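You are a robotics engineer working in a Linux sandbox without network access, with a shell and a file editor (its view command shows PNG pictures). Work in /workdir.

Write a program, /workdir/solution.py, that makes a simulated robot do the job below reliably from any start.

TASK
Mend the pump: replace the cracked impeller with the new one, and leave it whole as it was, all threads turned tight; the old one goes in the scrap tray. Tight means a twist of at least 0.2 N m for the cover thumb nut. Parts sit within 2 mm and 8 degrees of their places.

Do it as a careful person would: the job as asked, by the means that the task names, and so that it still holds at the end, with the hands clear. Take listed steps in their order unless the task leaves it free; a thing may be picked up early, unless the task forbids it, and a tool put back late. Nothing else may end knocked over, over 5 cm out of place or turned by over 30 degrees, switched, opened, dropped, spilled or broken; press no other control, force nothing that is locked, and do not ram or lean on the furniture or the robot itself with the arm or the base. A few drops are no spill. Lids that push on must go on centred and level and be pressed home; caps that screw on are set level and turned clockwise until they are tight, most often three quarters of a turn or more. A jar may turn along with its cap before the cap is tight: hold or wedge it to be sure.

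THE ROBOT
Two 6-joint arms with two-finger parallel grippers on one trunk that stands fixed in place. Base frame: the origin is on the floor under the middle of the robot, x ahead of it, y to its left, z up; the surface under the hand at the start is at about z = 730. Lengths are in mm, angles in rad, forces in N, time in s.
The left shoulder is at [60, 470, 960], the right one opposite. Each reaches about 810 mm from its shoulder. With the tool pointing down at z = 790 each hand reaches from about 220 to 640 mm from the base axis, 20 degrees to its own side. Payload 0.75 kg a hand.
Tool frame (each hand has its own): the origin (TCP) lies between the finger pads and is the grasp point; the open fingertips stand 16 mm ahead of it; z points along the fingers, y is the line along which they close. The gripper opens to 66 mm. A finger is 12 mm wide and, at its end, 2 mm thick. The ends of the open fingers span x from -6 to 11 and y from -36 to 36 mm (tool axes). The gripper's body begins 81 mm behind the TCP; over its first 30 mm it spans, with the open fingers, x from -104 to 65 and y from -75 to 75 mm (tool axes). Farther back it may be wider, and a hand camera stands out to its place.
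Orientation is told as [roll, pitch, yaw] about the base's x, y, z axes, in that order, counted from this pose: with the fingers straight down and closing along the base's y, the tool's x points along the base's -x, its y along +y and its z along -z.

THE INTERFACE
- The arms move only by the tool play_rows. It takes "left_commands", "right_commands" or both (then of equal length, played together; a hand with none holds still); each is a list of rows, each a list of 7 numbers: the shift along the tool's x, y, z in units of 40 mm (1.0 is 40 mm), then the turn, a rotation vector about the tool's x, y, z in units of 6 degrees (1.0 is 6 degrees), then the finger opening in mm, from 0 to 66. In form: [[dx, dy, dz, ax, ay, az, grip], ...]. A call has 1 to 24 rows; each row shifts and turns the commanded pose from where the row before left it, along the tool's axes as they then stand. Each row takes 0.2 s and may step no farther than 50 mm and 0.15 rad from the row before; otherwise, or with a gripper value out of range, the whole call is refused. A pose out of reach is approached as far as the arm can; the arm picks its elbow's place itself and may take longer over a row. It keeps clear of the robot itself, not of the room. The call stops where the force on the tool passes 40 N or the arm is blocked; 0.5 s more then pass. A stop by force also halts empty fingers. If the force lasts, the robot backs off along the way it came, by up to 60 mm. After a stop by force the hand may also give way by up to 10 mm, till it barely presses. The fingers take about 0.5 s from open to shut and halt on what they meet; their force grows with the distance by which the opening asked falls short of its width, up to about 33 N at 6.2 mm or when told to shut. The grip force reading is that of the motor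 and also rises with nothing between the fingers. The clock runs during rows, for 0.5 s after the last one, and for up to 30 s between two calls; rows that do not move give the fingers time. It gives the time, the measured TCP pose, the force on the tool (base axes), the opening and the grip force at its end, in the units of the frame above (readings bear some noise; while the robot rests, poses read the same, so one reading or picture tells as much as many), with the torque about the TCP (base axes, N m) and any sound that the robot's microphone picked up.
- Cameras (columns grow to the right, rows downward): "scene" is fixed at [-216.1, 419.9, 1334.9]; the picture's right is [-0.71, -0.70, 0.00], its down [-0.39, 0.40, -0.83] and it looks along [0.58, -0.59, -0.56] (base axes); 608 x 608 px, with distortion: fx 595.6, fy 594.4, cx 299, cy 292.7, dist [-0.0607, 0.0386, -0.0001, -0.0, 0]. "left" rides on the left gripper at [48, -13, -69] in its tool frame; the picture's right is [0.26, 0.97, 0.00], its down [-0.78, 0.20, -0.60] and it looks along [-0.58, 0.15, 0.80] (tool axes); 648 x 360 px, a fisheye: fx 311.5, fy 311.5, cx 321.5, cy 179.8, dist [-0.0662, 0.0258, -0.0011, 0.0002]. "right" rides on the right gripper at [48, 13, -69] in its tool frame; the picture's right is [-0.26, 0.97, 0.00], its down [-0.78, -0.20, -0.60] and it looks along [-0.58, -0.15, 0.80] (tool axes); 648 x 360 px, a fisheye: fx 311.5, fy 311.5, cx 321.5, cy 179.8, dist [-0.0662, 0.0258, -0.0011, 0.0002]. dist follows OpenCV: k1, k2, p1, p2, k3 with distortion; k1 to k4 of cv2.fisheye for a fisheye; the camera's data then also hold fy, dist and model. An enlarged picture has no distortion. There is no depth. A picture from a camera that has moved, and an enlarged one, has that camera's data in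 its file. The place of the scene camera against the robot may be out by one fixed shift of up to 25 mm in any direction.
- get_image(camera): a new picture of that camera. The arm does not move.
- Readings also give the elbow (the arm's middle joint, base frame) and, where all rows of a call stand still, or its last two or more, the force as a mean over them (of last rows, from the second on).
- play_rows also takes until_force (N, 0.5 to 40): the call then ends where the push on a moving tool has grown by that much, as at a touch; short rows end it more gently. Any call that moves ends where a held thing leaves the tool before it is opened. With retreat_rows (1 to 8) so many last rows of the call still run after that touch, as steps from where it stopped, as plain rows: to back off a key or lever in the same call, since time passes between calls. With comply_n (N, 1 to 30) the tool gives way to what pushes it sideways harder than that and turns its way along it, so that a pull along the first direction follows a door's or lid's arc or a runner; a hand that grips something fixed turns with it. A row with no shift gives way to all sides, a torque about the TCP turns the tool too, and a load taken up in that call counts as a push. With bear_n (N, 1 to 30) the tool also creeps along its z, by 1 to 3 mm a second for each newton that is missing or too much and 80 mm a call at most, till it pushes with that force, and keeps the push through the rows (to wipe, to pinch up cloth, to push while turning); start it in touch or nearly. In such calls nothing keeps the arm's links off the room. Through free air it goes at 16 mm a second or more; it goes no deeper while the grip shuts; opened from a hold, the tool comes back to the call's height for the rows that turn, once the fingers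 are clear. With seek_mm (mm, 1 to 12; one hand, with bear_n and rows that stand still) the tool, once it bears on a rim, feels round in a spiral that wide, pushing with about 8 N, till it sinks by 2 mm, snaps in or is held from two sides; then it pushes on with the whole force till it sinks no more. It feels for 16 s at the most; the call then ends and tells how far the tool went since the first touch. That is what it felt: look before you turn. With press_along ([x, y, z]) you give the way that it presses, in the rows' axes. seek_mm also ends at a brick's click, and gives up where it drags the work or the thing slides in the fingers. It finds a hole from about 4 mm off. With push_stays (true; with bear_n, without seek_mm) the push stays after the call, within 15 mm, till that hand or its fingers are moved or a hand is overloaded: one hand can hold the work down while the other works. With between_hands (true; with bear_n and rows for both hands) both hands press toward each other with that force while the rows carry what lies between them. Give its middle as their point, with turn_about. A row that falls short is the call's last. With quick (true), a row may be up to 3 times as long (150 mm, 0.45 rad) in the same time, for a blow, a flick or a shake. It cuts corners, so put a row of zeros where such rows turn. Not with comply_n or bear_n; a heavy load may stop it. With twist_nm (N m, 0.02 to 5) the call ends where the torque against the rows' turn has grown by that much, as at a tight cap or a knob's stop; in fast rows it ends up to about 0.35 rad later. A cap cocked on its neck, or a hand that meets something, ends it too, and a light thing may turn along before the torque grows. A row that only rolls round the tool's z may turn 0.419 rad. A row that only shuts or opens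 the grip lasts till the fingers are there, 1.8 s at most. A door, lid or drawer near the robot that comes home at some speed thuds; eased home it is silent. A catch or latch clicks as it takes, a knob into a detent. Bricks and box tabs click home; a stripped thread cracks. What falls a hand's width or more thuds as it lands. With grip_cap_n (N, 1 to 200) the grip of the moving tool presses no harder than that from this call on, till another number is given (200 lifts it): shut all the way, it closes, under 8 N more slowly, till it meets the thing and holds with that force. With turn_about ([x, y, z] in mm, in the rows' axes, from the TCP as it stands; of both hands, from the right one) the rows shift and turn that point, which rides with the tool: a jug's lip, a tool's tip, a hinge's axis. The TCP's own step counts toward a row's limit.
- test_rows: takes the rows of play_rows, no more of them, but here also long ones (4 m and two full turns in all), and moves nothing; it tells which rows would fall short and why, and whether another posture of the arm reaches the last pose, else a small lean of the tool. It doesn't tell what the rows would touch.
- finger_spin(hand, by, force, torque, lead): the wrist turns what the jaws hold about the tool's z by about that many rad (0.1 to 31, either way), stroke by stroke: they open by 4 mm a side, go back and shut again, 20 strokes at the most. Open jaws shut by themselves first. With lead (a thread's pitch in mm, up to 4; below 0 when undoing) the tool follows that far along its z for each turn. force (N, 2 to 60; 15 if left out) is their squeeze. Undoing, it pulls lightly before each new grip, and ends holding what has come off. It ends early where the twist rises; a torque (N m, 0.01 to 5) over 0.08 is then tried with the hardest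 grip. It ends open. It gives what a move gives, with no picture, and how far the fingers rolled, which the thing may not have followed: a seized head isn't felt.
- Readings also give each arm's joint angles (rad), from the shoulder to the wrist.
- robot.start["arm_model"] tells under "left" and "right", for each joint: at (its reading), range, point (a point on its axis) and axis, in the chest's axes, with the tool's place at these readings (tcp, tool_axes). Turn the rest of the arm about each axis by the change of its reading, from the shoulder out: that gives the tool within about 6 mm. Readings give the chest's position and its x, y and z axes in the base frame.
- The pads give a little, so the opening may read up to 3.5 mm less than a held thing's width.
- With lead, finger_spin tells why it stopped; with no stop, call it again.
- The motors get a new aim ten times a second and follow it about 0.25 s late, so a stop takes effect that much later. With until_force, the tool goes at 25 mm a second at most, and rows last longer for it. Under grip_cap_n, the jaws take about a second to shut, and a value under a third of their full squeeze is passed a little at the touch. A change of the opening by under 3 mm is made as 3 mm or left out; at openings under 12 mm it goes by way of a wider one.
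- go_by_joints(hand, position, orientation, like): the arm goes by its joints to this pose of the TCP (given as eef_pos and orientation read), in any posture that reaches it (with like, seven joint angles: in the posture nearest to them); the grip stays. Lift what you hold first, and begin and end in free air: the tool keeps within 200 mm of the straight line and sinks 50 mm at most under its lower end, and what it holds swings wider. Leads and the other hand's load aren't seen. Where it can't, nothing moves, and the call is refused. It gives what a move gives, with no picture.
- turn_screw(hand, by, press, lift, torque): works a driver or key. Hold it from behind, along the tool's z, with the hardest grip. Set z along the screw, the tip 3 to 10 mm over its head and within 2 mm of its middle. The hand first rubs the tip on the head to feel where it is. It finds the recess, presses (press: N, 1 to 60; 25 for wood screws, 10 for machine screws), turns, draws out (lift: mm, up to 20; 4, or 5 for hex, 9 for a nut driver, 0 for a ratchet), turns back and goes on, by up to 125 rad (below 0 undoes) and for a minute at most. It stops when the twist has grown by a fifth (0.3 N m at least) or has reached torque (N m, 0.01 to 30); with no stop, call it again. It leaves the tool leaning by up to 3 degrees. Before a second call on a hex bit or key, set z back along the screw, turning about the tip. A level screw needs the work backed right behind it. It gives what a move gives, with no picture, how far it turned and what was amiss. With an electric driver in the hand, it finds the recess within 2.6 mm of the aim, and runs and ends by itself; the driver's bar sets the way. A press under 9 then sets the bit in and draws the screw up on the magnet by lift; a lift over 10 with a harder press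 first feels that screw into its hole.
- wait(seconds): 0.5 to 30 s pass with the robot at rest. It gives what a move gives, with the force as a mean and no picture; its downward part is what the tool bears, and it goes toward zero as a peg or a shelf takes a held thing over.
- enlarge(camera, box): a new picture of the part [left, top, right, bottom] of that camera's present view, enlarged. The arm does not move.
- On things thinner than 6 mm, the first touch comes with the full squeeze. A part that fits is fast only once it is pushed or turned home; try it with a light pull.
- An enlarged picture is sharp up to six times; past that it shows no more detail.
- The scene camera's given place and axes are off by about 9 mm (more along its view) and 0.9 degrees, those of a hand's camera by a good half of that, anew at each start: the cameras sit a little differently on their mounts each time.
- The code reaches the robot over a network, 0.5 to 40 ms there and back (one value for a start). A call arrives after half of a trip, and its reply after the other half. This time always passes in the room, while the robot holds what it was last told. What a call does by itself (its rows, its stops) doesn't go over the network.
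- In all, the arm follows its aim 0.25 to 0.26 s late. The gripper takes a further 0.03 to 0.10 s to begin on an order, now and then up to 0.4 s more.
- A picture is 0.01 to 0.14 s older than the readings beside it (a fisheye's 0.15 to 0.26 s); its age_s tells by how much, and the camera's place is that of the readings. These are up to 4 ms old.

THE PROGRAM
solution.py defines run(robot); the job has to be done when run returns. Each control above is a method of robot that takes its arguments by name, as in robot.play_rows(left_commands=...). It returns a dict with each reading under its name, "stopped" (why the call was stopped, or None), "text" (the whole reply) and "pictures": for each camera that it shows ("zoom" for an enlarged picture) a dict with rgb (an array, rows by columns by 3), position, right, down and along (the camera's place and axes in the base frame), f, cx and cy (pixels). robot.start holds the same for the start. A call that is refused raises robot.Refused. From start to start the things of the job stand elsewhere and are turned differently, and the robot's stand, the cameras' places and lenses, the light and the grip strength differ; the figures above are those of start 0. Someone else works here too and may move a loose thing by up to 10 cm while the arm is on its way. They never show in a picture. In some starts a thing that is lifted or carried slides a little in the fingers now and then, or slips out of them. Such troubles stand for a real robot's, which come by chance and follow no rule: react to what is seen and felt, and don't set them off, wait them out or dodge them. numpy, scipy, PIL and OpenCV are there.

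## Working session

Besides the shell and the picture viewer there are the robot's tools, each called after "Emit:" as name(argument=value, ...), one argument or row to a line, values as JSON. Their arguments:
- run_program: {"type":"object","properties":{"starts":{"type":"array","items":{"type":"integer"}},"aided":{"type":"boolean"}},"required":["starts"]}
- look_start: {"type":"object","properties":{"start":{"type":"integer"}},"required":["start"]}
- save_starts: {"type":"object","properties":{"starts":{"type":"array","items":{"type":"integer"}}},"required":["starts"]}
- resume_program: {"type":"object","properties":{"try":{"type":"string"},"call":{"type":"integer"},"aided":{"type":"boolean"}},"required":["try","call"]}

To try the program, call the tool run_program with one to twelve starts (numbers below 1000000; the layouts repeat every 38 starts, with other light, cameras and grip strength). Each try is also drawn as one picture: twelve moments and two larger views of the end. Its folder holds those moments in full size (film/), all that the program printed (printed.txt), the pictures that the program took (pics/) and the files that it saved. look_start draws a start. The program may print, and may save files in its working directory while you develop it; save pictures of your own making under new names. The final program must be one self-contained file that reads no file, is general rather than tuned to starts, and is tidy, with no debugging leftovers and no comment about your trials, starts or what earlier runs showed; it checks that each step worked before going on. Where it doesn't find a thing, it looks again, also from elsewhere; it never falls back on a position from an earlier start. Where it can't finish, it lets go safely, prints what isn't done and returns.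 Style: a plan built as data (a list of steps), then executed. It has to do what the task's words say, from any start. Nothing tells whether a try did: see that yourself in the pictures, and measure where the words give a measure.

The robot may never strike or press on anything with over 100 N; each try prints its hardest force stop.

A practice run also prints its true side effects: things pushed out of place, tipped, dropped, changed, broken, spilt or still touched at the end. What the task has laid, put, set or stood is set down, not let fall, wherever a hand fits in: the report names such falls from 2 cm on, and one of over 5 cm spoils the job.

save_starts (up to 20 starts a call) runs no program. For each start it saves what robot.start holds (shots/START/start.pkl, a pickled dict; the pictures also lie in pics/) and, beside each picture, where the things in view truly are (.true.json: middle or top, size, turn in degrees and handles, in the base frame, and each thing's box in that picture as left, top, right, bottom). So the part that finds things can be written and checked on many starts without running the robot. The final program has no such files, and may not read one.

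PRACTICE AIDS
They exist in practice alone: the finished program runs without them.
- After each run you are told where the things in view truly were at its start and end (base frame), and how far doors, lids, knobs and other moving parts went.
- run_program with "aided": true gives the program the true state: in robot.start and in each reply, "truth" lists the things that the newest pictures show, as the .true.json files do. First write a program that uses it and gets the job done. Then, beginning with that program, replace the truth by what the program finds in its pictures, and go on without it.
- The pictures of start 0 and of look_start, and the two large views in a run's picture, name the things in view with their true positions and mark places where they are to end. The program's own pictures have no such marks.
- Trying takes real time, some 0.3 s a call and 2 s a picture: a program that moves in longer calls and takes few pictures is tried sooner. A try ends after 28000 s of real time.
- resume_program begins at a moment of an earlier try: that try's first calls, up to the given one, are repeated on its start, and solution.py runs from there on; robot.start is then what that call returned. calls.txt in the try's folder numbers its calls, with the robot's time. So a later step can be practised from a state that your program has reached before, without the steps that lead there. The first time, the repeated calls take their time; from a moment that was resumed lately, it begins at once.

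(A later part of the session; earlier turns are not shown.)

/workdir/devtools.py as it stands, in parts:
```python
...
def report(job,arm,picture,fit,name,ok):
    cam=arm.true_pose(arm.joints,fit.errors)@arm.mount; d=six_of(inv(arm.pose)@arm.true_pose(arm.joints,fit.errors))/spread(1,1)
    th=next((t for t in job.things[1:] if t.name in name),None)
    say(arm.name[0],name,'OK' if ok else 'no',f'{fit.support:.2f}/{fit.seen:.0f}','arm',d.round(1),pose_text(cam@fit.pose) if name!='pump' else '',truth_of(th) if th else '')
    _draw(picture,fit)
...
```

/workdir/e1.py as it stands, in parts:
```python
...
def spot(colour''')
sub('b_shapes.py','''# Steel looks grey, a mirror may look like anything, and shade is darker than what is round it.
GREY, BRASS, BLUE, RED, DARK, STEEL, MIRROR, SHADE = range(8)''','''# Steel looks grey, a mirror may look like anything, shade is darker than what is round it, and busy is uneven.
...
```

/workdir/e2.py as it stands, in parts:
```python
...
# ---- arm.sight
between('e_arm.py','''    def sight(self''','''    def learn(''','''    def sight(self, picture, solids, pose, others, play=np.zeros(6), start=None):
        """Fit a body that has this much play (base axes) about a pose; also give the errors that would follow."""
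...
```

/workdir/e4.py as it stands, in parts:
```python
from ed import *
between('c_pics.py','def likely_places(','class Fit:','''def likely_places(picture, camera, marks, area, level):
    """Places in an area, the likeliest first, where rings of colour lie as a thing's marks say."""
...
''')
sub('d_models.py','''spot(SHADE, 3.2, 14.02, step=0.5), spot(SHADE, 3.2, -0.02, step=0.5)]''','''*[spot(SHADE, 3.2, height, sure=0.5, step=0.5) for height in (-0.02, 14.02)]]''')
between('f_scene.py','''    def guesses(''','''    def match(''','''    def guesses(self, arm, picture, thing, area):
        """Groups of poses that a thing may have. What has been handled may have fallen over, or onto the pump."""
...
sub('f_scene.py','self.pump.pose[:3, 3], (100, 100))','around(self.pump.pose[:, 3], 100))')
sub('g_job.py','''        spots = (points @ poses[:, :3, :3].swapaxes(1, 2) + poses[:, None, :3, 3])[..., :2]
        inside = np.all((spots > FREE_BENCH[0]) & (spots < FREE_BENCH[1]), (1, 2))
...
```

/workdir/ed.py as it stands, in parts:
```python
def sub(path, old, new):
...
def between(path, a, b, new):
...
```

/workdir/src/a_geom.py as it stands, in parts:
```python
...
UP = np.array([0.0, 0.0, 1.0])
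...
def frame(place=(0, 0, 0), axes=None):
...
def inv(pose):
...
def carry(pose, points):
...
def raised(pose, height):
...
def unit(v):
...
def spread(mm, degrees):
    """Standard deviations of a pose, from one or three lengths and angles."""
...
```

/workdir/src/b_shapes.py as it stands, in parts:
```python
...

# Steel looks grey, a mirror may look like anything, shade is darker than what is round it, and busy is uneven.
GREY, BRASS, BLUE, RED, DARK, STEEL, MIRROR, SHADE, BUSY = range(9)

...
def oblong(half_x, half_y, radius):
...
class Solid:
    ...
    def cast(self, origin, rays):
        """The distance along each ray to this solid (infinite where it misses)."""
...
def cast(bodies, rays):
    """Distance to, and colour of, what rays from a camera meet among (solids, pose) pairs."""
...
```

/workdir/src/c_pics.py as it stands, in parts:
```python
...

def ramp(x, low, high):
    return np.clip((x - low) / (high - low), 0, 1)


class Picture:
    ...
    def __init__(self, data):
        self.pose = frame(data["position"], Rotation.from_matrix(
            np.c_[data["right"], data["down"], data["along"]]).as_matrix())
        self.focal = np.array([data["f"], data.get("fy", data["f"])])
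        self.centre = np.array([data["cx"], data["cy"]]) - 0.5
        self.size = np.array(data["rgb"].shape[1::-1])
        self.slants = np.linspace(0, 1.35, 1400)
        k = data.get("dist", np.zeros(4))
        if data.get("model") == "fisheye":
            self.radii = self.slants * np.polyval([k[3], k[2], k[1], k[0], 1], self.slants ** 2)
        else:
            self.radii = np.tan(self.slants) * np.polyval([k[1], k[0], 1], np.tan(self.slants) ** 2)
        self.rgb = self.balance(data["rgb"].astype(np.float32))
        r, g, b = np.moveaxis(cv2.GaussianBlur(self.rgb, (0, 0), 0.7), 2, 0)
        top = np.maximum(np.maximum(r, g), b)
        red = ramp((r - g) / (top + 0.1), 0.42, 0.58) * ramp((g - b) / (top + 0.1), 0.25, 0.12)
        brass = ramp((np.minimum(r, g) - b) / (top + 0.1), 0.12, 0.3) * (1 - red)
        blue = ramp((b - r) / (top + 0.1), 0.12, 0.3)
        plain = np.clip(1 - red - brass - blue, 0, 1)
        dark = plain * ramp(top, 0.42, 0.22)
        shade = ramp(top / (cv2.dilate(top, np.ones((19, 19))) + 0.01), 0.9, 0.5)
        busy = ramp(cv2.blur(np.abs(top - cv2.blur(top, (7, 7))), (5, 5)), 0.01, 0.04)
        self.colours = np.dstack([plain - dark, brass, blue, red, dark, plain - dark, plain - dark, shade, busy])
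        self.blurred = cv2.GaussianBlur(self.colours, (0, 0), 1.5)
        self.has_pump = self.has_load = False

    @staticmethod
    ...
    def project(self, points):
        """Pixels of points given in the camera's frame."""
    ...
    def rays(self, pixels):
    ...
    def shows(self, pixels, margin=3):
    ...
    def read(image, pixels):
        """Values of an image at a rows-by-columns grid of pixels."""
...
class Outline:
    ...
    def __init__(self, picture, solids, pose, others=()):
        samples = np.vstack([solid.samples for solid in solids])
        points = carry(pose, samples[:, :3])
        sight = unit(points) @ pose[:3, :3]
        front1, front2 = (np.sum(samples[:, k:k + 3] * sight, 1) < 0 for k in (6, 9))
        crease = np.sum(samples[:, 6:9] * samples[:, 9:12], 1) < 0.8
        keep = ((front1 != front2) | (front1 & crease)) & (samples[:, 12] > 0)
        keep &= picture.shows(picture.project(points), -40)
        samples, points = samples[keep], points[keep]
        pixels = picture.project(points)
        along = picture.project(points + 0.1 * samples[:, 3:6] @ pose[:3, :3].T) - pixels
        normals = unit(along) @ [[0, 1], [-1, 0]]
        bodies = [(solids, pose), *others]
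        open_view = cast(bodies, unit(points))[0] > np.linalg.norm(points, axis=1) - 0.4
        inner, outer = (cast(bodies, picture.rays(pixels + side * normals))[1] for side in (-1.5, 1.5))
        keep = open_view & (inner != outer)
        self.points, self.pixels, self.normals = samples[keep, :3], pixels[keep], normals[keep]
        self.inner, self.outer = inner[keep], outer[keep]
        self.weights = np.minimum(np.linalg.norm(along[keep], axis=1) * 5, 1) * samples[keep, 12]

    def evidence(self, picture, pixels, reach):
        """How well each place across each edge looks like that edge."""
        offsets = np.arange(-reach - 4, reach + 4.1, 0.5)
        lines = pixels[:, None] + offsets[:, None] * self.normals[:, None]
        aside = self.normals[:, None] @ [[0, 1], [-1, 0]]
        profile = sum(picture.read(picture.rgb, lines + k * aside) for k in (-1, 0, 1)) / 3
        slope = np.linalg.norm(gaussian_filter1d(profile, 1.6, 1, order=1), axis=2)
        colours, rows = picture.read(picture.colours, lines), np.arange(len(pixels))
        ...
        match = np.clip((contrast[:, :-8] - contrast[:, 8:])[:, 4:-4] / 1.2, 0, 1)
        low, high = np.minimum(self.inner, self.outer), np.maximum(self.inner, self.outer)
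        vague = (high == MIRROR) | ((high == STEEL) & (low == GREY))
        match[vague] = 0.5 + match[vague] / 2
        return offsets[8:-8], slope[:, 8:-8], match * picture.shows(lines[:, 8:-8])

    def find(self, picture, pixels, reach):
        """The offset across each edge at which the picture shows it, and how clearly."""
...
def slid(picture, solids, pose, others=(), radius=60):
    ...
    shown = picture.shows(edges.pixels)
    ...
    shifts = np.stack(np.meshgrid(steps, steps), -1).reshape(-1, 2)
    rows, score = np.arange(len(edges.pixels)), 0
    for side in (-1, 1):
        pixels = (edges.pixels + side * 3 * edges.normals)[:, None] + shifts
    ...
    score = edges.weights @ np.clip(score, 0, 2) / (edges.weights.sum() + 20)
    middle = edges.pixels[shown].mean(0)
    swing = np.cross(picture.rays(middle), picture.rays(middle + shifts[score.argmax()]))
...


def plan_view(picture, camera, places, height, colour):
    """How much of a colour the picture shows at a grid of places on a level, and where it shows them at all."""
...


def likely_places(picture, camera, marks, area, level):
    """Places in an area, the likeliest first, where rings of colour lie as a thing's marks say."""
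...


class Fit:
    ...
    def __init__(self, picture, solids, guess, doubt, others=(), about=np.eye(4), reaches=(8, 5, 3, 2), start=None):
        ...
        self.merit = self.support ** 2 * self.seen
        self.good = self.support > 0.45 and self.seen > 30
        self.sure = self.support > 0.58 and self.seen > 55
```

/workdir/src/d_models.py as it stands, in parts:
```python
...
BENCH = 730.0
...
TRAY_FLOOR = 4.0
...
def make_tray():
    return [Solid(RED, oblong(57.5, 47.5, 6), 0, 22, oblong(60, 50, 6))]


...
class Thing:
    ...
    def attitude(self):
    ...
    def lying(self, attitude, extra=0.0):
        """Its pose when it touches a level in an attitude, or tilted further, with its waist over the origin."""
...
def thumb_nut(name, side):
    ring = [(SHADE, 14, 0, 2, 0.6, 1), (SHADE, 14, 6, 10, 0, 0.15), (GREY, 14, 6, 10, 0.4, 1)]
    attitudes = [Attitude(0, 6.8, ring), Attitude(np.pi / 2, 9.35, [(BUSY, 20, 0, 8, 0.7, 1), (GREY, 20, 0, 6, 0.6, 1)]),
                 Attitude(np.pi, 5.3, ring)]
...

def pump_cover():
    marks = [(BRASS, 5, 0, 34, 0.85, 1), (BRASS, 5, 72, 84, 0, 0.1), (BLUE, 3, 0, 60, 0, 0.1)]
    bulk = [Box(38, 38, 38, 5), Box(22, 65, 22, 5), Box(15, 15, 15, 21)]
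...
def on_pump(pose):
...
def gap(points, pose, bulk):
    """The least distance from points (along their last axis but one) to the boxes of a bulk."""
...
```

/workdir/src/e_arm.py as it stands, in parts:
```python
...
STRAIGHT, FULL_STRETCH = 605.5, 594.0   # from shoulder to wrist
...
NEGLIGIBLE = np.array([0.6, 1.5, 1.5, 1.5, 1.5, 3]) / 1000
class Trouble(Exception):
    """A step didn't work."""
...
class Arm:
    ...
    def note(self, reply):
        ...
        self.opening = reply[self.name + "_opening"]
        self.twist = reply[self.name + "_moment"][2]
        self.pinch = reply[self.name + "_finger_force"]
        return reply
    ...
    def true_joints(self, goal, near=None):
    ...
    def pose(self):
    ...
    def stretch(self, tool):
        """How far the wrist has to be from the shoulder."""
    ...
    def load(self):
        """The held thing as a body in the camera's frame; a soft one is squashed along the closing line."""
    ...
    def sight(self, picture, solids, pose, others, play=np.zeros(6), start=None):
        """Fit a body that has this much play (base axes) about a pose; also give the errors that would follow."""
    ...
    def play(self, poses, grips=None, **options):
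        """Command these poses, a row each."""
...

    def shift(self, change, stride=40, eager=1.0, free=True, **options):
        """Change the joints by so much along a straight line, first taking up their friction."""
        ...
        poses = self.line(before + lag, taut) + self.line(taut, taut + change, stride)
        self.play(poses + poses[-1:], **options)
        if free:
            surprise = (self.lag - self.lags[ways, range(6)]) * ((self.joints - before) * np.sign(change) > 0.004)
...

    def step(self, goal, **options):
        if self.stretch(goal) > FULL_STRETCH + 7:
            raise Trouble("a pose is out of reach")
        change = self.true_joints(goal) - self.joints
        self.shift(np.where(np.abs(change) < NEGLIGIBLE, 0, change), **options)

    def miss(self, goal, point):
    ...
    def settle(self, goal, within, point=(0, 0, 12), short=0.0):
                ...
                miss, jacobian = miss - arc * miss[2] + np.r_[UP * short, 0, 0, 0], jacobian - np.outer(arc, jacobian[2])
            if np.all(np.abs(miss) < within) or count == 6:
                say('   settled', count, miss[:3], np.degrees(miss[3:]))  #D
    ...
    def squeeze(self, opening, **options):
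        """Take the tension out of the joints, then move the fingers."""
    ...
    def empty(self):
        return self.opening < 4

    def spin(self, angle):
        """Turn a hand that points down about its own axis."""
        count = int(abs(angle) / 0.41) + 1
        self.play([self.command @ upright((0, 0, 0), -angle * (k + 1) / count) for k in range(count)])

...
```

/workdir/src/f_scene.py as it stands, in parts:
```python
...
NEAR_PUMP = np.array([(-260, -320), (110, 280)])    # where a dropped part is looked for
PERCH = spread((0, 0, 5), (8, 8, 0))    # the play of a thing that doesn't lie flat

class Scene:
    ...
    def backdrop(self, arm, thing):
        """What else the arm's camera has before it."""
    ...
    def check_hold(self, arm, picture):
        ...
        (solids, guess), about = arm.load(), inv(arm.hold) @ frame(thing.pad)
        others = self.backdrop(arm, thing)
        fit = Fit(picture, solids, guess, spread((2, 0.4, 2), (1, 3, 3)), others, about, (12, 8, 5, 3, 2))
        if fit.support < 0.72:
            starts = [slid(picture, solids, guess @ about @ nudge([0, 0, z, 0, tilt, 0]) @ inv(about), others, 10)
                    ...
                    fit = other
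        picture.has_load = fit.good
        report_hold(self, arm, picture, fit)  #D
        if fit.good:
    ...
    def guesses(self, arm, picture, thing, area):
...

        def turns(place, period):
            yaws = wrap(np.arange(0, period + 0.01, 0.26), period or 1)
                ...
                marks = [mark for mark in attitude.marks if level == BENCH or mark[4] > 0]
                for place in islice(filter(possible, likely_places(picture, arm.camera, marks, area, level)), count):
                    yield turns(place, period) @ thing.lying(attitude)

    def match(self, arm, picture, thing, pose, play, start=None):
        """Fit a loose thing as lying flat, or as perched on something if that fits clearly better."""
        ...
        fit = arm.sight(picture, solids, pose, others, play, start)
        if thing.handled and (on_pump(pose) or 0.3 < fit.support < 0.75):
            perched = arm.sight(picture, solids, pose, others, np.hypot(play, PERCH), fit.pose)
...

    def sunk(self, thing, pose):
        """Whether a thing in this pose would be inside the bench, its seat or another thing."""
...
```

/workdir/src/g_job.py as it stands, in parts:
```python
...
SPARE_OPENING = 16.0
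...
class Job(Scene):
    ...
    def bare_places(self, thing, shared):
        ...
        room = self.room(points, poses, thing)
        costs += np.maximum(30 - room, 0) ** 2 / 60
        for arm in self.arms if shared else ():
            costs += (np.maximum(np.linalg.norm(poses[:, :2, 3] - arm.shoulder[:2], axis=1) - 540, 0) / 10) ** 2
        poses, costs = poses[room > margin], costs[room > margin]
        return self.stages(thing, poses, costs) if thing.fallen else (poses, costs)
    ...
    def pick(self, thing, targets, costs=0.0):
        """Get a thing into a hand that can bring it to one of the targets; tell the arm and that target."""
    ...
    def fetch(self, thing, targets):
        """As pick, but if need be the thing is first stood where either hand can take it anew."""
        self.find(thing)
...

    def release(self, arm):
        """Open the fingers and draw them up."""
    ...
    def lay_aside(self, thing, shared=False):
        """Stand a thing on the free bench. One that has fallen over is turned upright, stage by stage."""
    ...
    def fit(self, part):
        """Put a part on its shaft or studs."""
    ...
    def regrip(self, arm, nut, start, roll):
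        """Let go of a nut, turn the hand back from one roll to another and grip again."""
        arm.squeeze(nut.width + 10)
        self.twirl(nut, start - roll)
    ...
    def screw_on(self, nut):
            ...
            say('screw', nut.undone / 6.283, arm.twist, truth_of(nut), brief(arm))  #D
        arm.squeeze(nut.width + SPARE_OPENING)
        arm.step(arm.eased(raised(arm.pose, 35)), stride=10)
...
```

```bash
cd /workdir; cp -r src src_v5; cat ed.py dv.py; cat > e5.py <<'E'
from ed import *
# --- colour gain, brightness for mirror edges, depth mask
sub('b_shapes.py','''# Steel looks grey, a mirror may look like anything, shade is darker than what is round it, and busy is uneven.
GREY, BRASS, BLUE, RED, DARK, STEEL, MIRROR, SHADE, BUSY = range(9)''',
'''# Steel looks grey, a mirror may look like anything, shade is darker than what is round it, and busy is uneven.
GREY, BRASS, BLUE, RED, DARK, STEEL, MIRROR, SHADE, BUSY, LIGHT = range(10)''')
sub('c_pics.py','''        self.colours = np.dstack([plain - dark, brass, blue, red, dark, plain - dark, plain - dark, shade, busy])
''','''        grey = plain - dark
        self.colours = np.dstack([grey, brass, blue, red, dark, grey, grey, shade, busy, top])
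''')
sub('c_pics.py','''        self.has_pump = self.has_load = False
''','''        self.has_pump = False
''')
sub('f_scene.py','''        picture.has_load = fit.good
''','')
sub('c_pics.py','''        self.inner, self.outer = inner[keep], outer[keep]
''','''        self.inner, self.outer = inner[keep], outer[keep]
        low, high = np.minimum(self.inner, self.outer), np.maximum(self.inner, self.outer)
        self.vague = (high == MIRROR) | ((high == STEEL) & (low == GREY))
''')
sub('c_pics.py','''        low, high = np.minimum(self.inner, self.outer), np.maximum(self.inner, self.outer)
        vague = (high == MIRROR) | ((high == STEEL) & (low == GREY))
        match[vague] = 0.5 + match[vague] / 2
''','''        match[self.vague] = 0.5 + match[self.vague] / 2
''')
between('c_pics.py','''    rows, score = np.arange(len(edges.pixels)), 0
''','''    middle = edges.pixels[shown].mean(0)''','''    inner, outer = ((edges.pixels + side * 3 * edges.normals)[:, None] + shifts for side in (-1, 1))
    rows, step = np.arange(len(inner)), picture.read(picture.blurred, inner) - picture.read(picture.blurred, outer)
    score = np.maximum(step[rows, :, edges.inner] - step[rows, :, edges.outer], 0)
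    score += edges.vague[:, None] * np.minimum(np.abs(step[..., LIGHT]) / 0.25, 1)
    score = edges.weights @ (score * picture.shows(inner) * picture.shows(outer)) / (edges.weights.sum() + 20)
''')
between('c_pics.py','def plan_view(','def likely_places','''def colour_gain(picture, solids, pose, others):
    """How much better a body's colours explain the picture than those of what would show without it."""
    pixels = picture.project(carry(pose, np.vstack([solid.samples[::5, :3] for solid in solids])))
    pixels = np.stack(np.meshgrid(*np.linspace(pixels.min(0), pixels.max(0), 24).T), -1).reshape(-1, 2)
    (near, own), (far, other) = (cast(bodies, picture.rays(pixels)) for bodies in ([(solids, pose)], others))
    telling = (near < far) & (own != other) & (own < STEEL) & picture.shows(pixels)
    seen, rows = picture.read(picture.colours, pixels[None])[0], np.arange(len(pixels))
    return np.sum((seen[rows, own] - seen[rows, other]) * telling) / (telling.sum() + 1)


def depth_of(picture, bodies):
    """How far the bodies are at every fourth pixel, with their outlines a little widened."""
    pixels = np.stack(np.meshgrid(*[np.arange(0, size, 4) for size in picture.size]), -1)
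    depth = cast(bodies, picture.rays(pixels.reshape(-1, 2)))[0].reshape(pixels.shape[:2])
    return cv2.erode(np.float32(np.minimum(depth, 1000)), np.ones((2, 2)))


def plan_view(picture, depth, points, colour):
    """How much of a colour the picture shows at a grid of points, and which of them nothing known hides."""
    pixels = picture.project(points)
    shown = picture.shows(pixels) & (picture.read(depth, pixels / 4) > np.linalg.norm(points, axis=-1) - 25)
    return picture.read(np.ascontiguousarray(picture.colours[..., colour]), pixels) * shown, np.float32(shown)


''')
sub('c_pics.py','def likely_places(picture, camera, marks, area, level):','def likely_places(picture, camera, depth, marks, area, level):')
sub('c_pics.py','plan_view(picture, camera, places, height, colour)','plan_view(picture, depth, carry(inv(camera), places + UP * height), colour)')
sub('c_pics.py','''        self.good = self.support > 0.45 and self.seen > 30
        self.sure = self.support > 0.58 and self.seen > 55
''','''        self.gain = colour_gain(picture, solids, self.pose, others)
        self.good = self.support > 0.45 and self.seen > 30 and self.gain >= 0
        self.sure = self.good and self.support > 0.58 and self.seen > 55
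''')
sub('d_models.py','oblong(60, 50, 6))]','oblong(60, 50, 6), bore=(46, TRAY_FLOOR))]')
sub('d_models.py',''', (BRASS, 5, 72, 84, 0, 0.1), (BLUE, 3, 0, 60, 0, 0.1)]''',''', (BRASS, 5, 72, 84, 0, 0.1)]''')
between('f_scene.py','''        others = self.backdrop(arm, thing)

        def possible(place):''','''        def turns(''','''        depth = depth_of(picture, self.backdrop(arm, thing))

''')
sub('f_scene.py','''                for place in islice(filter(possible, likely_places(picture, arm.camera, marks, area, level)), count):
                    yield turns(place, period) @ thing.lying(attitude)
''','''                for place in islice(likely_places(picture, arm.camera, depth, marks, area, level), count):
                    if level == BENCH or gap(place[None] - UP * 10, self.pump.pose, self.pump.bulk) < 0:
                        yield turns(place, period) @ thing.lying(attitude)
''')
between('f_scene.py','''        if thing.handled and (on_pump(pose) or 0.3 < fit.support < 0.75):''','''    def sunk(''','''        if not thing.handled or (fit.support > 0.75 and not on_pump(pose)):
            return fit
        start = inv(arm.camera) @ pose if start is None else start
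        fits = [arm.sight(picture, solids, raised(pose, lift), others, np.hypot(play, PERCH),
                          frame(-lift * unit(start[:3, 3])) @ start) for lift in (0, 18)]
        least = fit.support + (0 if on_pump(pose) else 0.1)
        fits = [other for other in fits if other.good and other.support > least and not self.sunk(thing, other.place)]
        return max(fits, key=lambda other: other.merit, default=fit)

''')
sub('f_scene.py','PERCH = spread((0, 0, 5), (8, 8, 0))','PERCH = spread((5, 5, 8), (10, 10, 0))')
# --- loose holds, pressing, regrip opening
sub('e_arm.py','''    def step(self, goal, **options):
        if self.stretch(goal) > FULL_STRETCH + 7:
            raise Trouble("a pose is out of reach")
        change = self.true_joints(goal) - self.joints
        self.shift(np.where(np.abs(change) < NEGLIGIBLE, 0, change), **options)
''','''    def step(self, goal, stride=40, free=True):
        """Go straight to a pose; slowly, with a load that has slid toward the fingertips."""
        if self.stretch(goal) > FULL_STRETCH + 7:
            raise Trouble("a pose is out of reach")
        change = self.true_joints(goal) - self.joints
        self.shift(np.where(np.abs(change) < NEGLIGIBLE, 0, change), min(stride, 12) if self.loose else stride, free=free)
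''')
sub('e_arm.py','''    def shift(self, change, stride=40, eager=1.0, free=True, **options):''','''    def shift(self, change, stride=40, eager=1.0, free=True):''')
sub('e_arm.py','''        self.play(poses + poses[-1:], **options)
        if free:''','''        self.play(poses + poses[-1:])
        if free:''')
sub('e_arm.py','''        return self.opening < 4
''','''        return self.opening < 4

    @property
    def loose(self):
        return bool(self.held) and carry(self.hold, UP * self.held.attitude.waist)[2] > self.held.pad[2] + 5
''')
sub('e_arm.py','''            if np.all(np.abs(miss) < within) or count == 6:''','''            if np.all(np.abs(miss) < within) or count == 6 or self.push > 18:''')
sub('e_arm.py','''        self.twist = reply[self.name + "_moment"][2]
''','''        self.push = reply[self.name + "_ft_force"][2]
        self.twist = reply[self.name + "_moment"][2]
''')
sub('g_job.py','arm.squeeze(nut.width + 10)','arm.squeeze(nut.width + SPARE_OPENING)')
sub('g_job.py','''        costs += np.maximum(30 - room, 0) ** 2 / 60
''','''        costs += np.maximum(30 - room, 0) ** 2 / 60
        for arm in self.arms:
            costs += arm.loose * np.linalg.norm(poses[:, :2, 3] - arm.pose[:2, 3], axis=1) / 10
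''')
between('g_job.py','''        """As pick, but if need be''','''    def release(''','''        """As pick, but a thing that has slid, or that its hand can't bring there, is set down and taken anew."""
        self.find(thing)
        for _ in range(4):
            choice = self.pick(thing, targets)
            if choice and not choice[0].loose:
                return choice
            self.lay_aside(thing, shared=not choice)
        raise Trouble(f"no hand can bring the {thing} there")

''')
E
python e5.py; sed -i "s/f'{fit.support:.2f}\/{fit.seen:.0f}'/f'{fit.support:.2f}\/{fit.seen:.0f} g{fit.gain:.1f}'/" devtools.py; grep -n "g{fit" devtools.py | cut -c1-80; python build.py dev
```

```text
def sub(path, old, new):
    path='/workdir/src/'+path; s=open(path).read(); assert s.count(old)==1, (s.count(old),old)
    open(path,'w').write(s.replace(old,new))
def between(path, a, b, new):
    path='/workdir/src/'+path; s=open(path).read(); assert s.count(a)==1,(s.count(a),a); i=s.index(a); j=s.index(b,i) if b else len(s)
    open(path,'w').write(s[:i]+new+s[j:])
import glob,json,pickle,sys,copy,time
from mont import mont
def say(*a): pass
for f in sorted(glob.glob('src/[a-y]_*.py')): exec(compile(open(f).read(),f,'exec'))
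np.set_printoptions(precision=2,suppress=True,linewidth=200)
def loadraw(f):
    d=json.load(open(f[:-4]+'.json')); d['rgb']=cv2.imread(f)[...,::-1].copy(); return d
def loadpic(f):
    d=loadraw(f); p=Picture(d); p.raw=d['rgb']; return p
def loadlog(d):
    f=open(d+'/log.pkl','rb'); L=[]
    while True:
        try: e=pickle.load(f)
        except Exception: break
        L+= e if isinstance(e,list) else [e]
    return L
class FakeRobot:
    def __init__(s,d,L=None):
        s.start=dict((L or loadlog(d))[0]['r']); s.start['pictures']={h:loadraw(f'{d}/pics/000_{h}.png') for h in('left','right','scene')}
shifted=placed
def draw(p,fits,sc=2,box=None):
    im=cv2.resize(p.raw[...,::-1],None,fx=sc,fy=sc,interpolation=cv2.INTER_CUBIC)
    for f in fits:
        if not hasattr(f,'misses'): continue
        px=p.project(carry(f.pose,f.edges.points))
        for q,m,c in zip(px,f.misses,f.clear):
            cv2.circle(im,tuple(np.round(((q+.5)*sc-.5)*16).astype(int)),16,(0,255,0) if c>.25 and abs(m)<1.2 else (255,0,255),-1,cv2.LINE_AA,4)
    if box: im=im[box[1]*sc:box[3]*sc,box[0]*sc:box[2]*sc]
    return im
def classim(p):
    pal=np.array([[160,160,160],[0,200,255],[255,80,0],[0,0,255],[0,0,0],[0,0,0],[0,0,0],[0,0,0]],np.float32)
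    return (p.colours@pal).clip(0,255).astype(np.uint8)
def plot(series,size=(520,400),title=''):
    im=np.full((size[1],size[0],3),255,np.uint8); A=np.vstack([np.c_[x,y] for x,y in series]); lo,hi=A.min(0),A.max(0); hi=np.maximum(hi,lo+1e-9)
    f=lambda p:(int(45+(p[0]-lo[0])/(hi[0]-lo[0])*(size[0]-60)),int(size[1]-25-(p[1]-lo[1])/(hi[1]-lo[1])*(size[1]-45)))
    for k in(0,1):
        st=10**np.floor(np.log10((hi[k]-lo[k])/2)); st*=1 if (hi[k]-lo[k])/st<10 else 2
        for v in np.arange(np.ceil(lo[k]/st),hi[k]/st)*st:
            a,b=(lo.copy(),hi.copy()); a[k]=b[k]=v; cv2.line(im,f(a),f(b),(120,)*3 if abs(v)<1e-9 else (225,)*3)
            cv2.putText(im,'%g'%round(v,5),(f(a)[0]-10,size[1]-8) if k==0 else (2,f(a)[1]+4),0,.38,(0,0,0))
    C=[(255,0,0),(0,140,0),(0,0,255),(200,0,200),(0,160,200),(0,0,0),(160,160,0),(100,100,255)]
    for i,(x,y) in enumerate(series):
        for p in zip(x,y): cv2.circle(im,f(p),2,C[i%8],-1)
    cv2.putText(im,title,(50,13),0,.45,(0,0,0)); return im
def logpic(e):
    v=list(e['pics'].values())[0]; d=dict(v,rgb=cv2.imdecode(v['rgb'],1)); p=Picture(d); p.raw=d['rgb']; return p
def wire(p,polys,pose,im=None,sc=1,col=(0,255,0)):
    if im is None: im=cv2.resize(p.raw[...,::-1],None,fx=sc,fy=sc,interpolation=cv2.INTER_CUBIC)
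    for P in polys:
        px=(p.project(carry(pose,P))+.5)*sc-.5
        cv2.polylines(im,[np.round(px*16).astype(np.int32)],True,col,1,cv2.LINE_AA,4)
    return im
def ring(o,z): return np.c_[o,np.full(len(o),z)]
def fake(L):
    R=FakeRobot.__new__(FakeRobot); R.start=dict(L[0]['r']); R.start['pictures']={k:dict(v,rgb=cv2.imdecode(v['rgb'],1)) for k,v in L[0]['pics'].items()}; return R
def tpose(t): return upright(np.array(t['centre'])-[0,0,t['size'][2]/2],np.radians(t['yaw']+90))
def joblog(d):
    L=loadlog(d); job=Job(fake(L)); return {e['n']:e for e in L},job
def at(job,L,n):
    "the job's state when picture n was taken"
    e=L[n]; st=e['state']
    for t,d in zip(job.things,st['things']): vars(t).update(d)
    for a,d in zip(job.arms,st['arms']):
        vars(a).update(d); a.held=next((t for t in job.things if t.name==d['held']),None)
    return job.arms[e['kw']['camera']=='right'],logpic(e)
for _n in('report','report_hold','truth_of','brief','dev_done'): globals()[_n]=lambda *a:''
63:    say(arm.name[0],name,'OK' if ok else 'no',f'{fit.support:.2f}/{fit.seen:.
67:    say(arm.name[0],'hold',arm.held,f'{fit.support:.2f}/{fit.seen:.0f} g{fit.
1752 lines
```

```bash
cd /workdir; python t32.py 031_start46 cover 452 506 2>&1 | cut -c1-160
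```

```text
457 4.0s [([467.0, 208.0, 761.0], -127.0, 10)]
460 4.2s [([467.0, 208.0, 761.0], -127.0, 10)]
463 4.2s [([467.0, 208.0, 761.0], -127.0, 10)]
466 4.2s [([467.0, 208.0, 761.0], -127.0, 10)]
      0.82/222 [469. 208. 758.] [-37.  10.] 
469 7.6s [([467.0, 208.0, 761.0], -127.0, 10)]
      0.50/104 [462. 203. 737.] [-35.   0.] 
472 5.0s [([467.0, 208.0, 761.0], -127.0, 10)]
      0.83/161 [468. 207. 757.] [-36.   9.] 
475 6.9s [([467.0, 208.0, 761.0], -127.0, 10)]
      0.88/124 [469. 208. 756.] [-36.  10.] 
479 4.6s [([467.0, 208.0, 761.0], -127.0, 10)]
      0.74/89 [469. 208. 756.] [-37.  10.] 
483 4.7s [([467.0, 208.0, 761.0], -127.0, 10)]
488 2.7s [([467.0, 208.0, 761.0], -127.0, 10)]
492 5.8s [([467.0, 208.0, 761.0], -127.0, 10)]
495 3.5s [([467.0, 208.0, 761.0], -127.0, 10)]
499 7.3s [([467.0, 208.0, 761.0], -127.0, 10)]
      0.71/33 [466. 214. 748.] [-11.   7.] 
      0.56/46 [252. 281. 742.] [31.  3.] 
502 2.4s [([467.0, 208.0, 761.0], -127.0, 10)]
506 4.0s [([467.0, 208.0, 761.0], -127.0, 10)]
```

View /workdir/v/a.png

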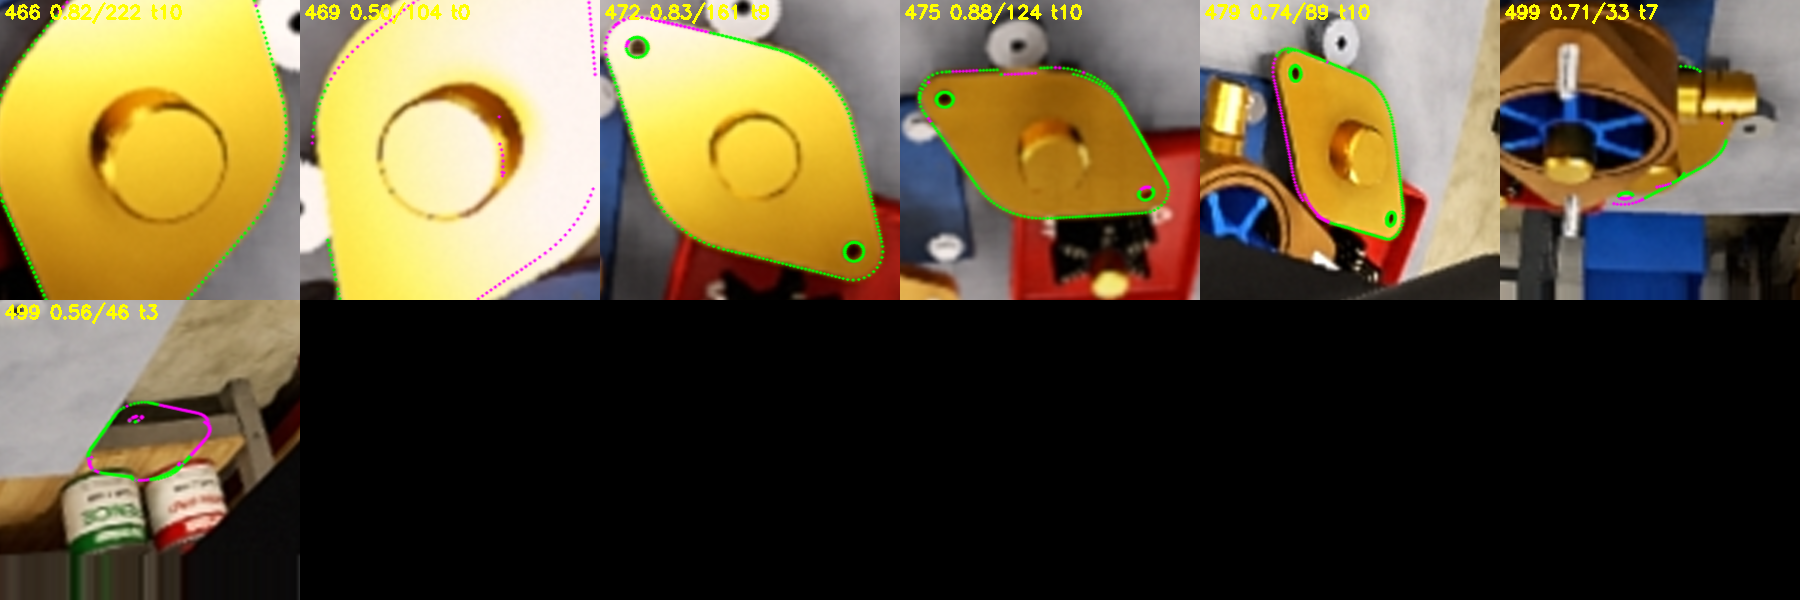

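```bash
cd /workdir; cat > e6.py <<'E'
from ed import *
sub('c_pics.py','''        grey = plain - dark
        self.colours = np.dstack([grey, brass, blue, red, dark, grey, grey, shade, busy, top])
''','''        steel = plain - dark
        grey = steel * ramp(cv2.blur(data["rgb"].max(2), (3, 3)), 252.0, 240.0)
        self.colours = np.dstack([grey, brass, blue, red, dark, steel, steel, shade, busy, top])
''')
sub('b_shapes.py','''# Steel looks grey, a mirror may look like anything, shade is darker than what is round it, and busy is uneven.
''','''# Steel looks grey or glares, a mirror may look like anything, shade is darker than what is round it, busy is uneven.
''')
sub('d_models.py','(GREY, 14, 6, 10, 0.4, 1)','(STEEL, 14, 6, 10, 0.4, 1)')
sub('d_models.py','(GREY, 20, 0, 6, 0.6, 1)','(STEEL, 20, 0, 6, 0.6, 1)')
E
python e6.py; sed -i 's/^def ramp(x, low, high):/def ramp(x, low, high):/' src/c_pics.py; python - <<'E'
import re
s=open('/workdir/src/c_pics.py').read()
s=s.replace('cv2.blur(data["rgb"].max(2), (3, 3)), 252.0, 240.0)','cv2.blur(np.float32(data["rgb"].max(2)), (3, 3)), 252, 240)')
open('/workdir/src/c_pics.py','w').write(s)
E
python t32.py 031_start46 cover 469 469 2>&1 | cut -c1-160;  python t32.py 027_start58 nut1 258 296 2>&1 | cut -c1-160
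```

```text
469 7.4s [([467.0, 208.0, 761.0], -127.0, 10)]
      0.60/145 [472. 209. 760.] [-38.   3.] 
261 6.7s [([363.0, 126.0, 737.0], 130.0, 0), ([517.0, 178.0, 743.0], 170.0, 90)]
      0.55/52 [517. 188. 743.] [134.  90.] 
264 7.9s [([363.0, 126.0, 737.0], 130.0, 0), ([517.0, 178.0, 743.0], 170.0, 90)]
      0.65/59 [568. 232. 764.] [108.  83.] 
267 5.1s [([363.0, 126.0, 737.0], 130.0, 0), ([517.0, 178.0, 743.0], 170.0, 90)]
      0.57/92 [362. 137. 748.] [-60. 175.] 
270 9.4s [([363.0, 126.0, 737.0], 130.0, 0), ([517.0, 178.0, 743.0], 170.0, 90)]
      0.63/44 [503. 190. 743.] [-92.  90.] 
      0.46/43 [517.  53. 823.] [-60.   1.] 
273 5.7s [([363.0, 126.0, 737.0], 130.0, 0), ([517.0, 178.0, 743.0], 170.0, 90)]
      0.92/54 [515. 185. 743.] [86. 90.] 
      0.48/64 [452.  44. 737.] [-60. 180.] 
277 9.3s [([363.0, 126.0, 737.0], 130.0, 0), ([517.0, 178.0, 743.0], 170.0, 90)]
      0.49/65 [265.  -2. 737.] [-60. 180.] 
      0.52/51 [265.  -2. 737.] [-60.   0.] 
      0.52/40 [537.  77. 844.] [126.  90.] 
280 6.5s [([363.0, 126.0, 737.0], 130.0, 0), ([517.0, 178.0, 743.0], 170.0, 90)]
      0.74/42 [371. 125. 743.] [166.  90.] 
      0.69/47 [361. 121. 753.] [-60. 176.] 
284 6.8s [([363.0, 126.0, 737.0], 130.0, 0), ([517.0, 178.0, 743.0], 170.0, 90)]
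      0.63/101 [358. 135. 747.] [-60. 176.] 
      0.78/44 [515. 184. 743.] [77. 90.] 
      0.51/66 [494.  47. 827.] [-141.   91.] 
287 6.3s [([363.0, 126.0, 737.0], 130.0, 0), ([517.0, 178.0, 743.0], 170.0, 90)]
291 9.9s [([363.0, 126.0, 737.0], 130.0, 0), ([517.0, 178.0, 743.0], 170.0, 90)]
      0.53/58 [516.  74. 844.] [140.  89.] 
      0.50/56 [515.  46. 839.] [-60.   3.] 
      0.54/38 [561. 104. 743.] [-97.  90.] 
294 9.2s [([363.0, 126.0, 737.0], 130.0, 0), ([517.0, 178.0, 743.0], 170.0, 90)]
      0.85/30 [235. 353. 743.] [-155.   90.] 
      0.77/32 [240. 329. 761.] [28. 90.] 
      0.59/48 [501. 148. 834.] [-60. 178.] 
```

View /workdir/v/a.png

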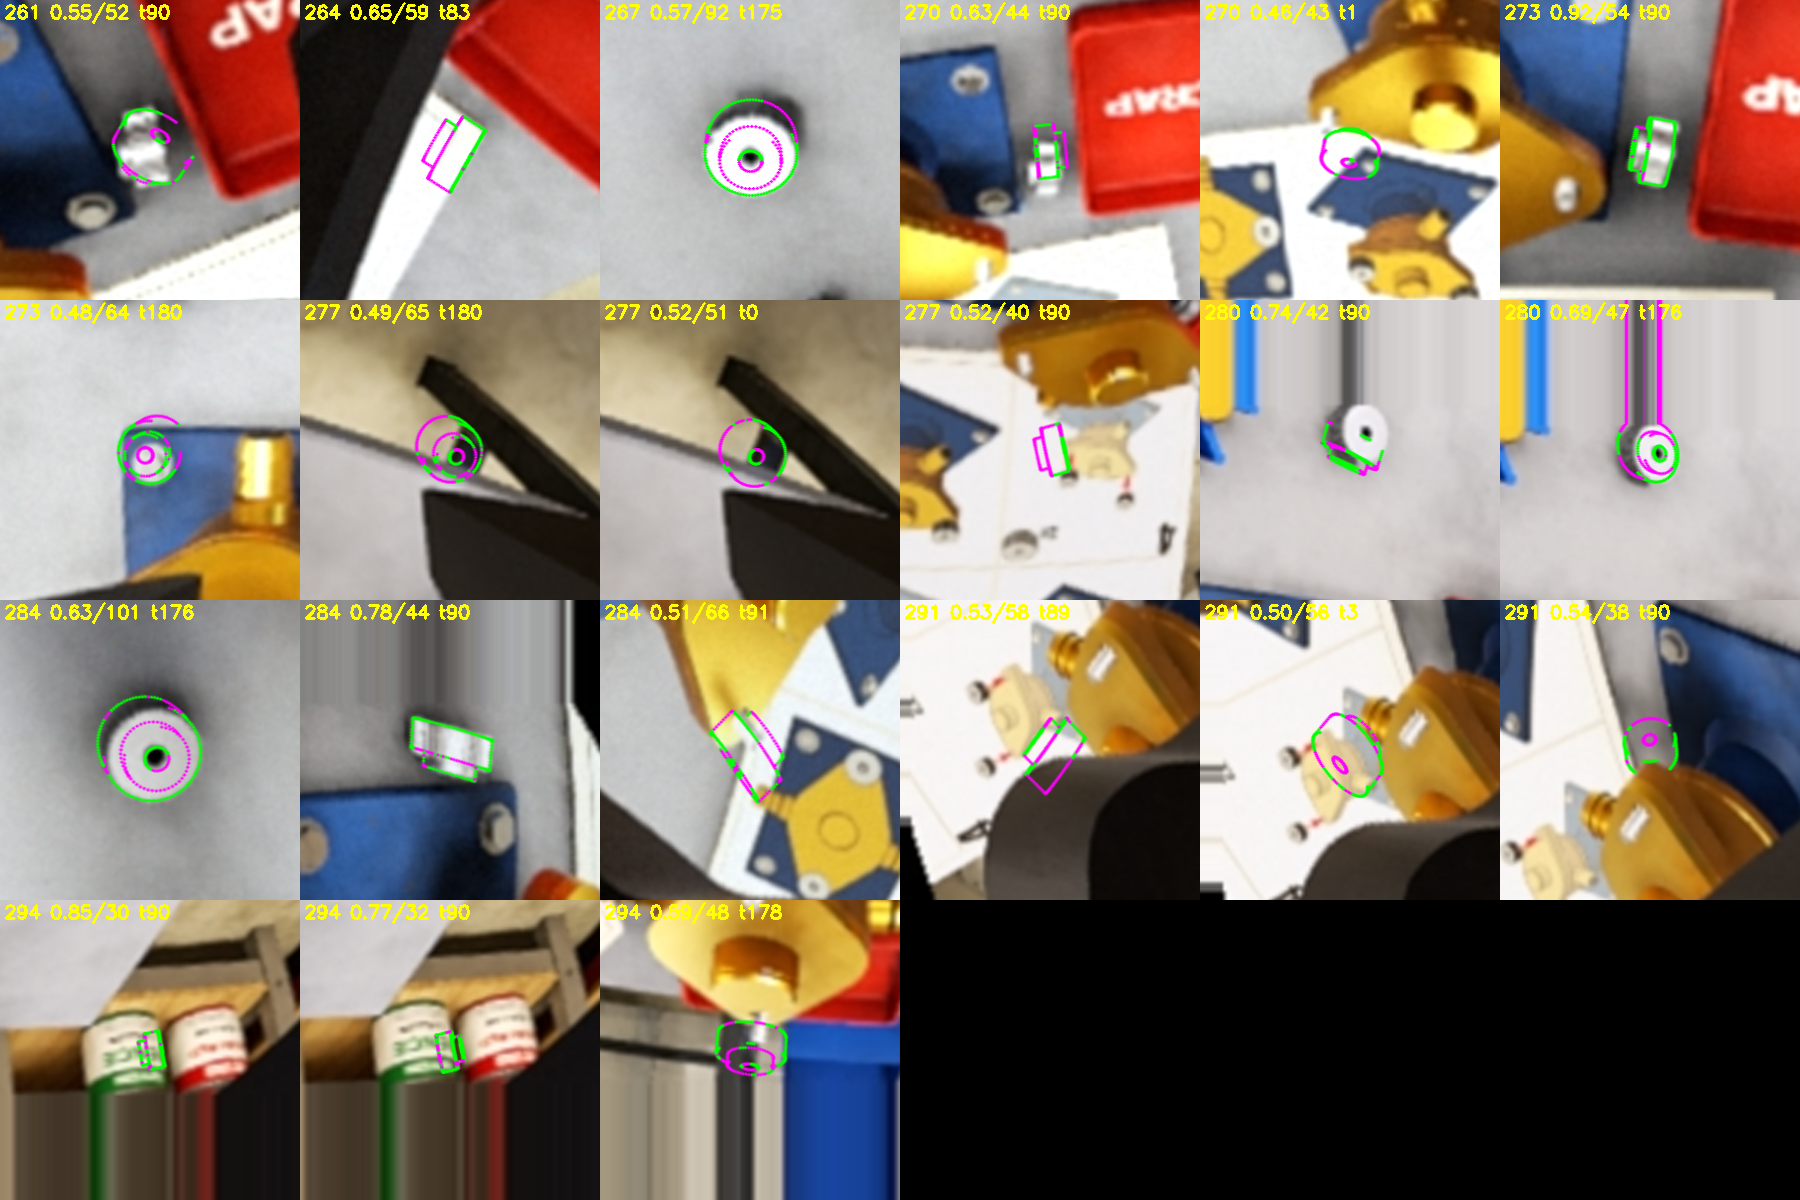

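```bash
cd /workdir; cat t14.py | head -20; python - <<'E'
import json,glob,numpy as np
for s in range(38):
    T={}
    for f in glob.glob(f'/workdir/shots/{s}/pics/*.true.json'):
        d=json.load(open(f)); d=d if isinstance(d,list) else d.get('things',d)
        for t in d: T[t['name']]=t
    p=np.array(T['pump cover']['centre']); l=T.get('leaflet')
    n=np.array(T['new impeller']['centre'])-p; tr=np.array(T['scrap tray']['centre'])-p
    print(s,p[:2],l and (np.array(l['centre'])-p*[1,1,0],l['size'],l['yaw']),'new',n[:2],'tray',tr[:2])
E
```

```text
from dv import *
def truth(s):
    tr={}
    for f in glob.glob(f'shots/{s}/**/*.true.json',recursive=True):
        J=json.load(open(f)); J=J if isinstance(J,list) else J.get('things',J)
        for t in J: tr[t['name']]=t
    return tr
if __name__=='__main__':
  for s in range(38):
    tr=truth(s); P=np.array(tr['pump cover']['centre'])
    o=[]
    for n,t in tr.items():
        if 'leaflet' in n and 'pump' in n or n in('new impeller','scrap tray'): o.append(f"{n[:8]} {(np.array(t['centre'])-P*[1,1,0]).astype(int).tolist()} y{t['yaw']:.0f}"+(f" {t['size']}" if s==0 else ''))
    print(s,P[:2].astype(int),tr['pump cover']['yaw'],' | '.join(sorted(o)))
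  print(list(tr))
  st=pickle.load(open('shots/0/start.pkl','rb')); print(st['arm_model']['left']['range'],st['arm_model']['right']['range'])
0 [350.  45.] (array([289., -27., 856.]), [420.0, 215.0, 251.0], -82.0) new [ -79. -247.] tray [-10. 150.]
1 [450.  -5.] None new [-149.  -87.] tray [-23. 127.]
2 [400.  -5.] (array([ 277., -103.,  856.]), [420.0, 215.0, 251.0], -99.0) new [-147. -207.] tray [ 22. 150.]
3 [450.  -5.] (array([321., -93., 856.]), [420.0, 215.0, 251.0], -77.0) new [  69. -138.] tray [ -93. -134.]
4 [450.  -5.] (array([273., -90., 856.]), [420.0, 215.0, 251.0], -92.0) new [   6. -133.] tray [-10. 150.]
5 [450.  -5.] None new [ -39. -131.] tray [-10. 150.]
6 [450.  95.] None new [  91. -191.] tray [-10. 150.]
7 [ 450. -105.] None new [-135.  -62.] tray [ 36. 146.]
8 [500.  95.] None new [ -27. -141.] tray [ 42. 141.]
9 [450.  -5.] (array([310., -26., 856.]), [420.0, 215.0, 251.0], -72.0) new [ -45. -118.] tray [ 22. 145.]
10 [350.  45.] (array([ 293., -107.,  856.]), [420.0, 215.0, 251.0], -92.0) new [  27. -152.] tray [ 31. 143.]
11 [400.  45.] (array([260., -68., 856.]), [420.0, 215.0, 251.0], -75.0) new [   9. -163.] tray [-111. -140.]
12 [350. 145.] (array([328., -61., 856.]), [420.0, 215.0, 251.0], -82.0) new [ -37. -164.] tray [-10. 150.]
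13 [350.  45.] (array([297., -17., 856.]), [420.0, 215.0, 251.0], -92.0) new [  37. -155.] tray [-10. 150.]
14 [400.  95.] None new [-104.   33.] tray [ 46. 136.]
15 [400.  45.] (array([298., -44., 856.]), [420.0, 215.0, 251.0], -82.0) new [ 108. -108.] tray [-50. 120.]
16 [450.  95.] (array([224., -15., 856.]), [420.0, 215.0, 251.0], -92.0) new [ -27. -173.] tray [-10. 150.]
17 [450. -55.] (array([255., -52., 856.]), [420.0, 215.0, 251.0], -108.0) new [  30. -175.] tray [-10. 150.]
18 [450.  -5.] None new [   4. -125.] tray [  4. 135.]
19 [350.  45.] (array([271., -88., 856.]), [420.0, 215.0, 251.0], -92.0) new [ -50. -219.] tray [  9. 144.]
20 [500.  95.] None new [-136.  -63.] tray [-10. 150.]
21 [400.  95.] None new [-160. -102.] tray [ 24. 148.]
22 [450.  95.] None new [-101. -150.] tray [  39. -190.]
23 [350.  95.] (array([294.,   6., 856.]), [420.0, 215.0, 251.0], -92.0) new [126. 104.] tray [  3. 133.]
24 [400. -55.] (array([314., -59., 856.]), [420.0, 215.0, 251.0], -85.0) new [-140.  -43.] tray [ 15. 147.]
25 [350.  45.] (array([ 306., -111.,  856.]), [420.0, 215.0, 251.0], -102.0) new [82. 43.] tray [-10. 150.]
26 [400.  45.] None new [  23. -251.] tray [-10. 150.]
27 [450.  95.] None new [ -62. -184.] tray [ 21. 136.]
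28 [400.  95.] (array([275., -92., 856.]), [420.0, 215.0, 251.0], -91.0) new [  82. -114.] tray [ 18. 150.]
29 [450. 145.] (array([243., -47., 856.]), [420.0, 215.0, 251.0], -96.0) new [ -27. -220.] tray [-10. 150.]
30 [350.  45.] None new [ -63. -208.] tray [-10. 150.]
31 [400. 145.] None new [ -62. -188.] tray [-10. 150.]
32 [400.  -5.] (array([286., -69., 856.]), [420.0, 215.0, 251.0], -83.0) new [  98. -118.] tray [ 13. 139.]
33 [350.  45.] (array([309., -23., 856.]), [420.0, 215.0, 251.0], -79.0) new [  15. -209.] tray [-10. 150.]
34 [450.  -5.] None new [-151.  -41.] tray [-10. 150.]
35 [350.  95.] (array([273., -51., 856.]), [420.0, 215.0, 251.0], -72.0) new [ -23. -163.] tray [  6. 139.]
36 [350.  45.] (array([ 274., -106.,  856.]), [420.0, 215.0, 251.0], -98.0) new [-136.  -29.] tray [  2. 153.]
37 [400.  -5.] (array([294., -90., 856.]), [420.0, 215.0, 251.0], -96.0) new [-134.  -64.] tray [-10. 150.]
```

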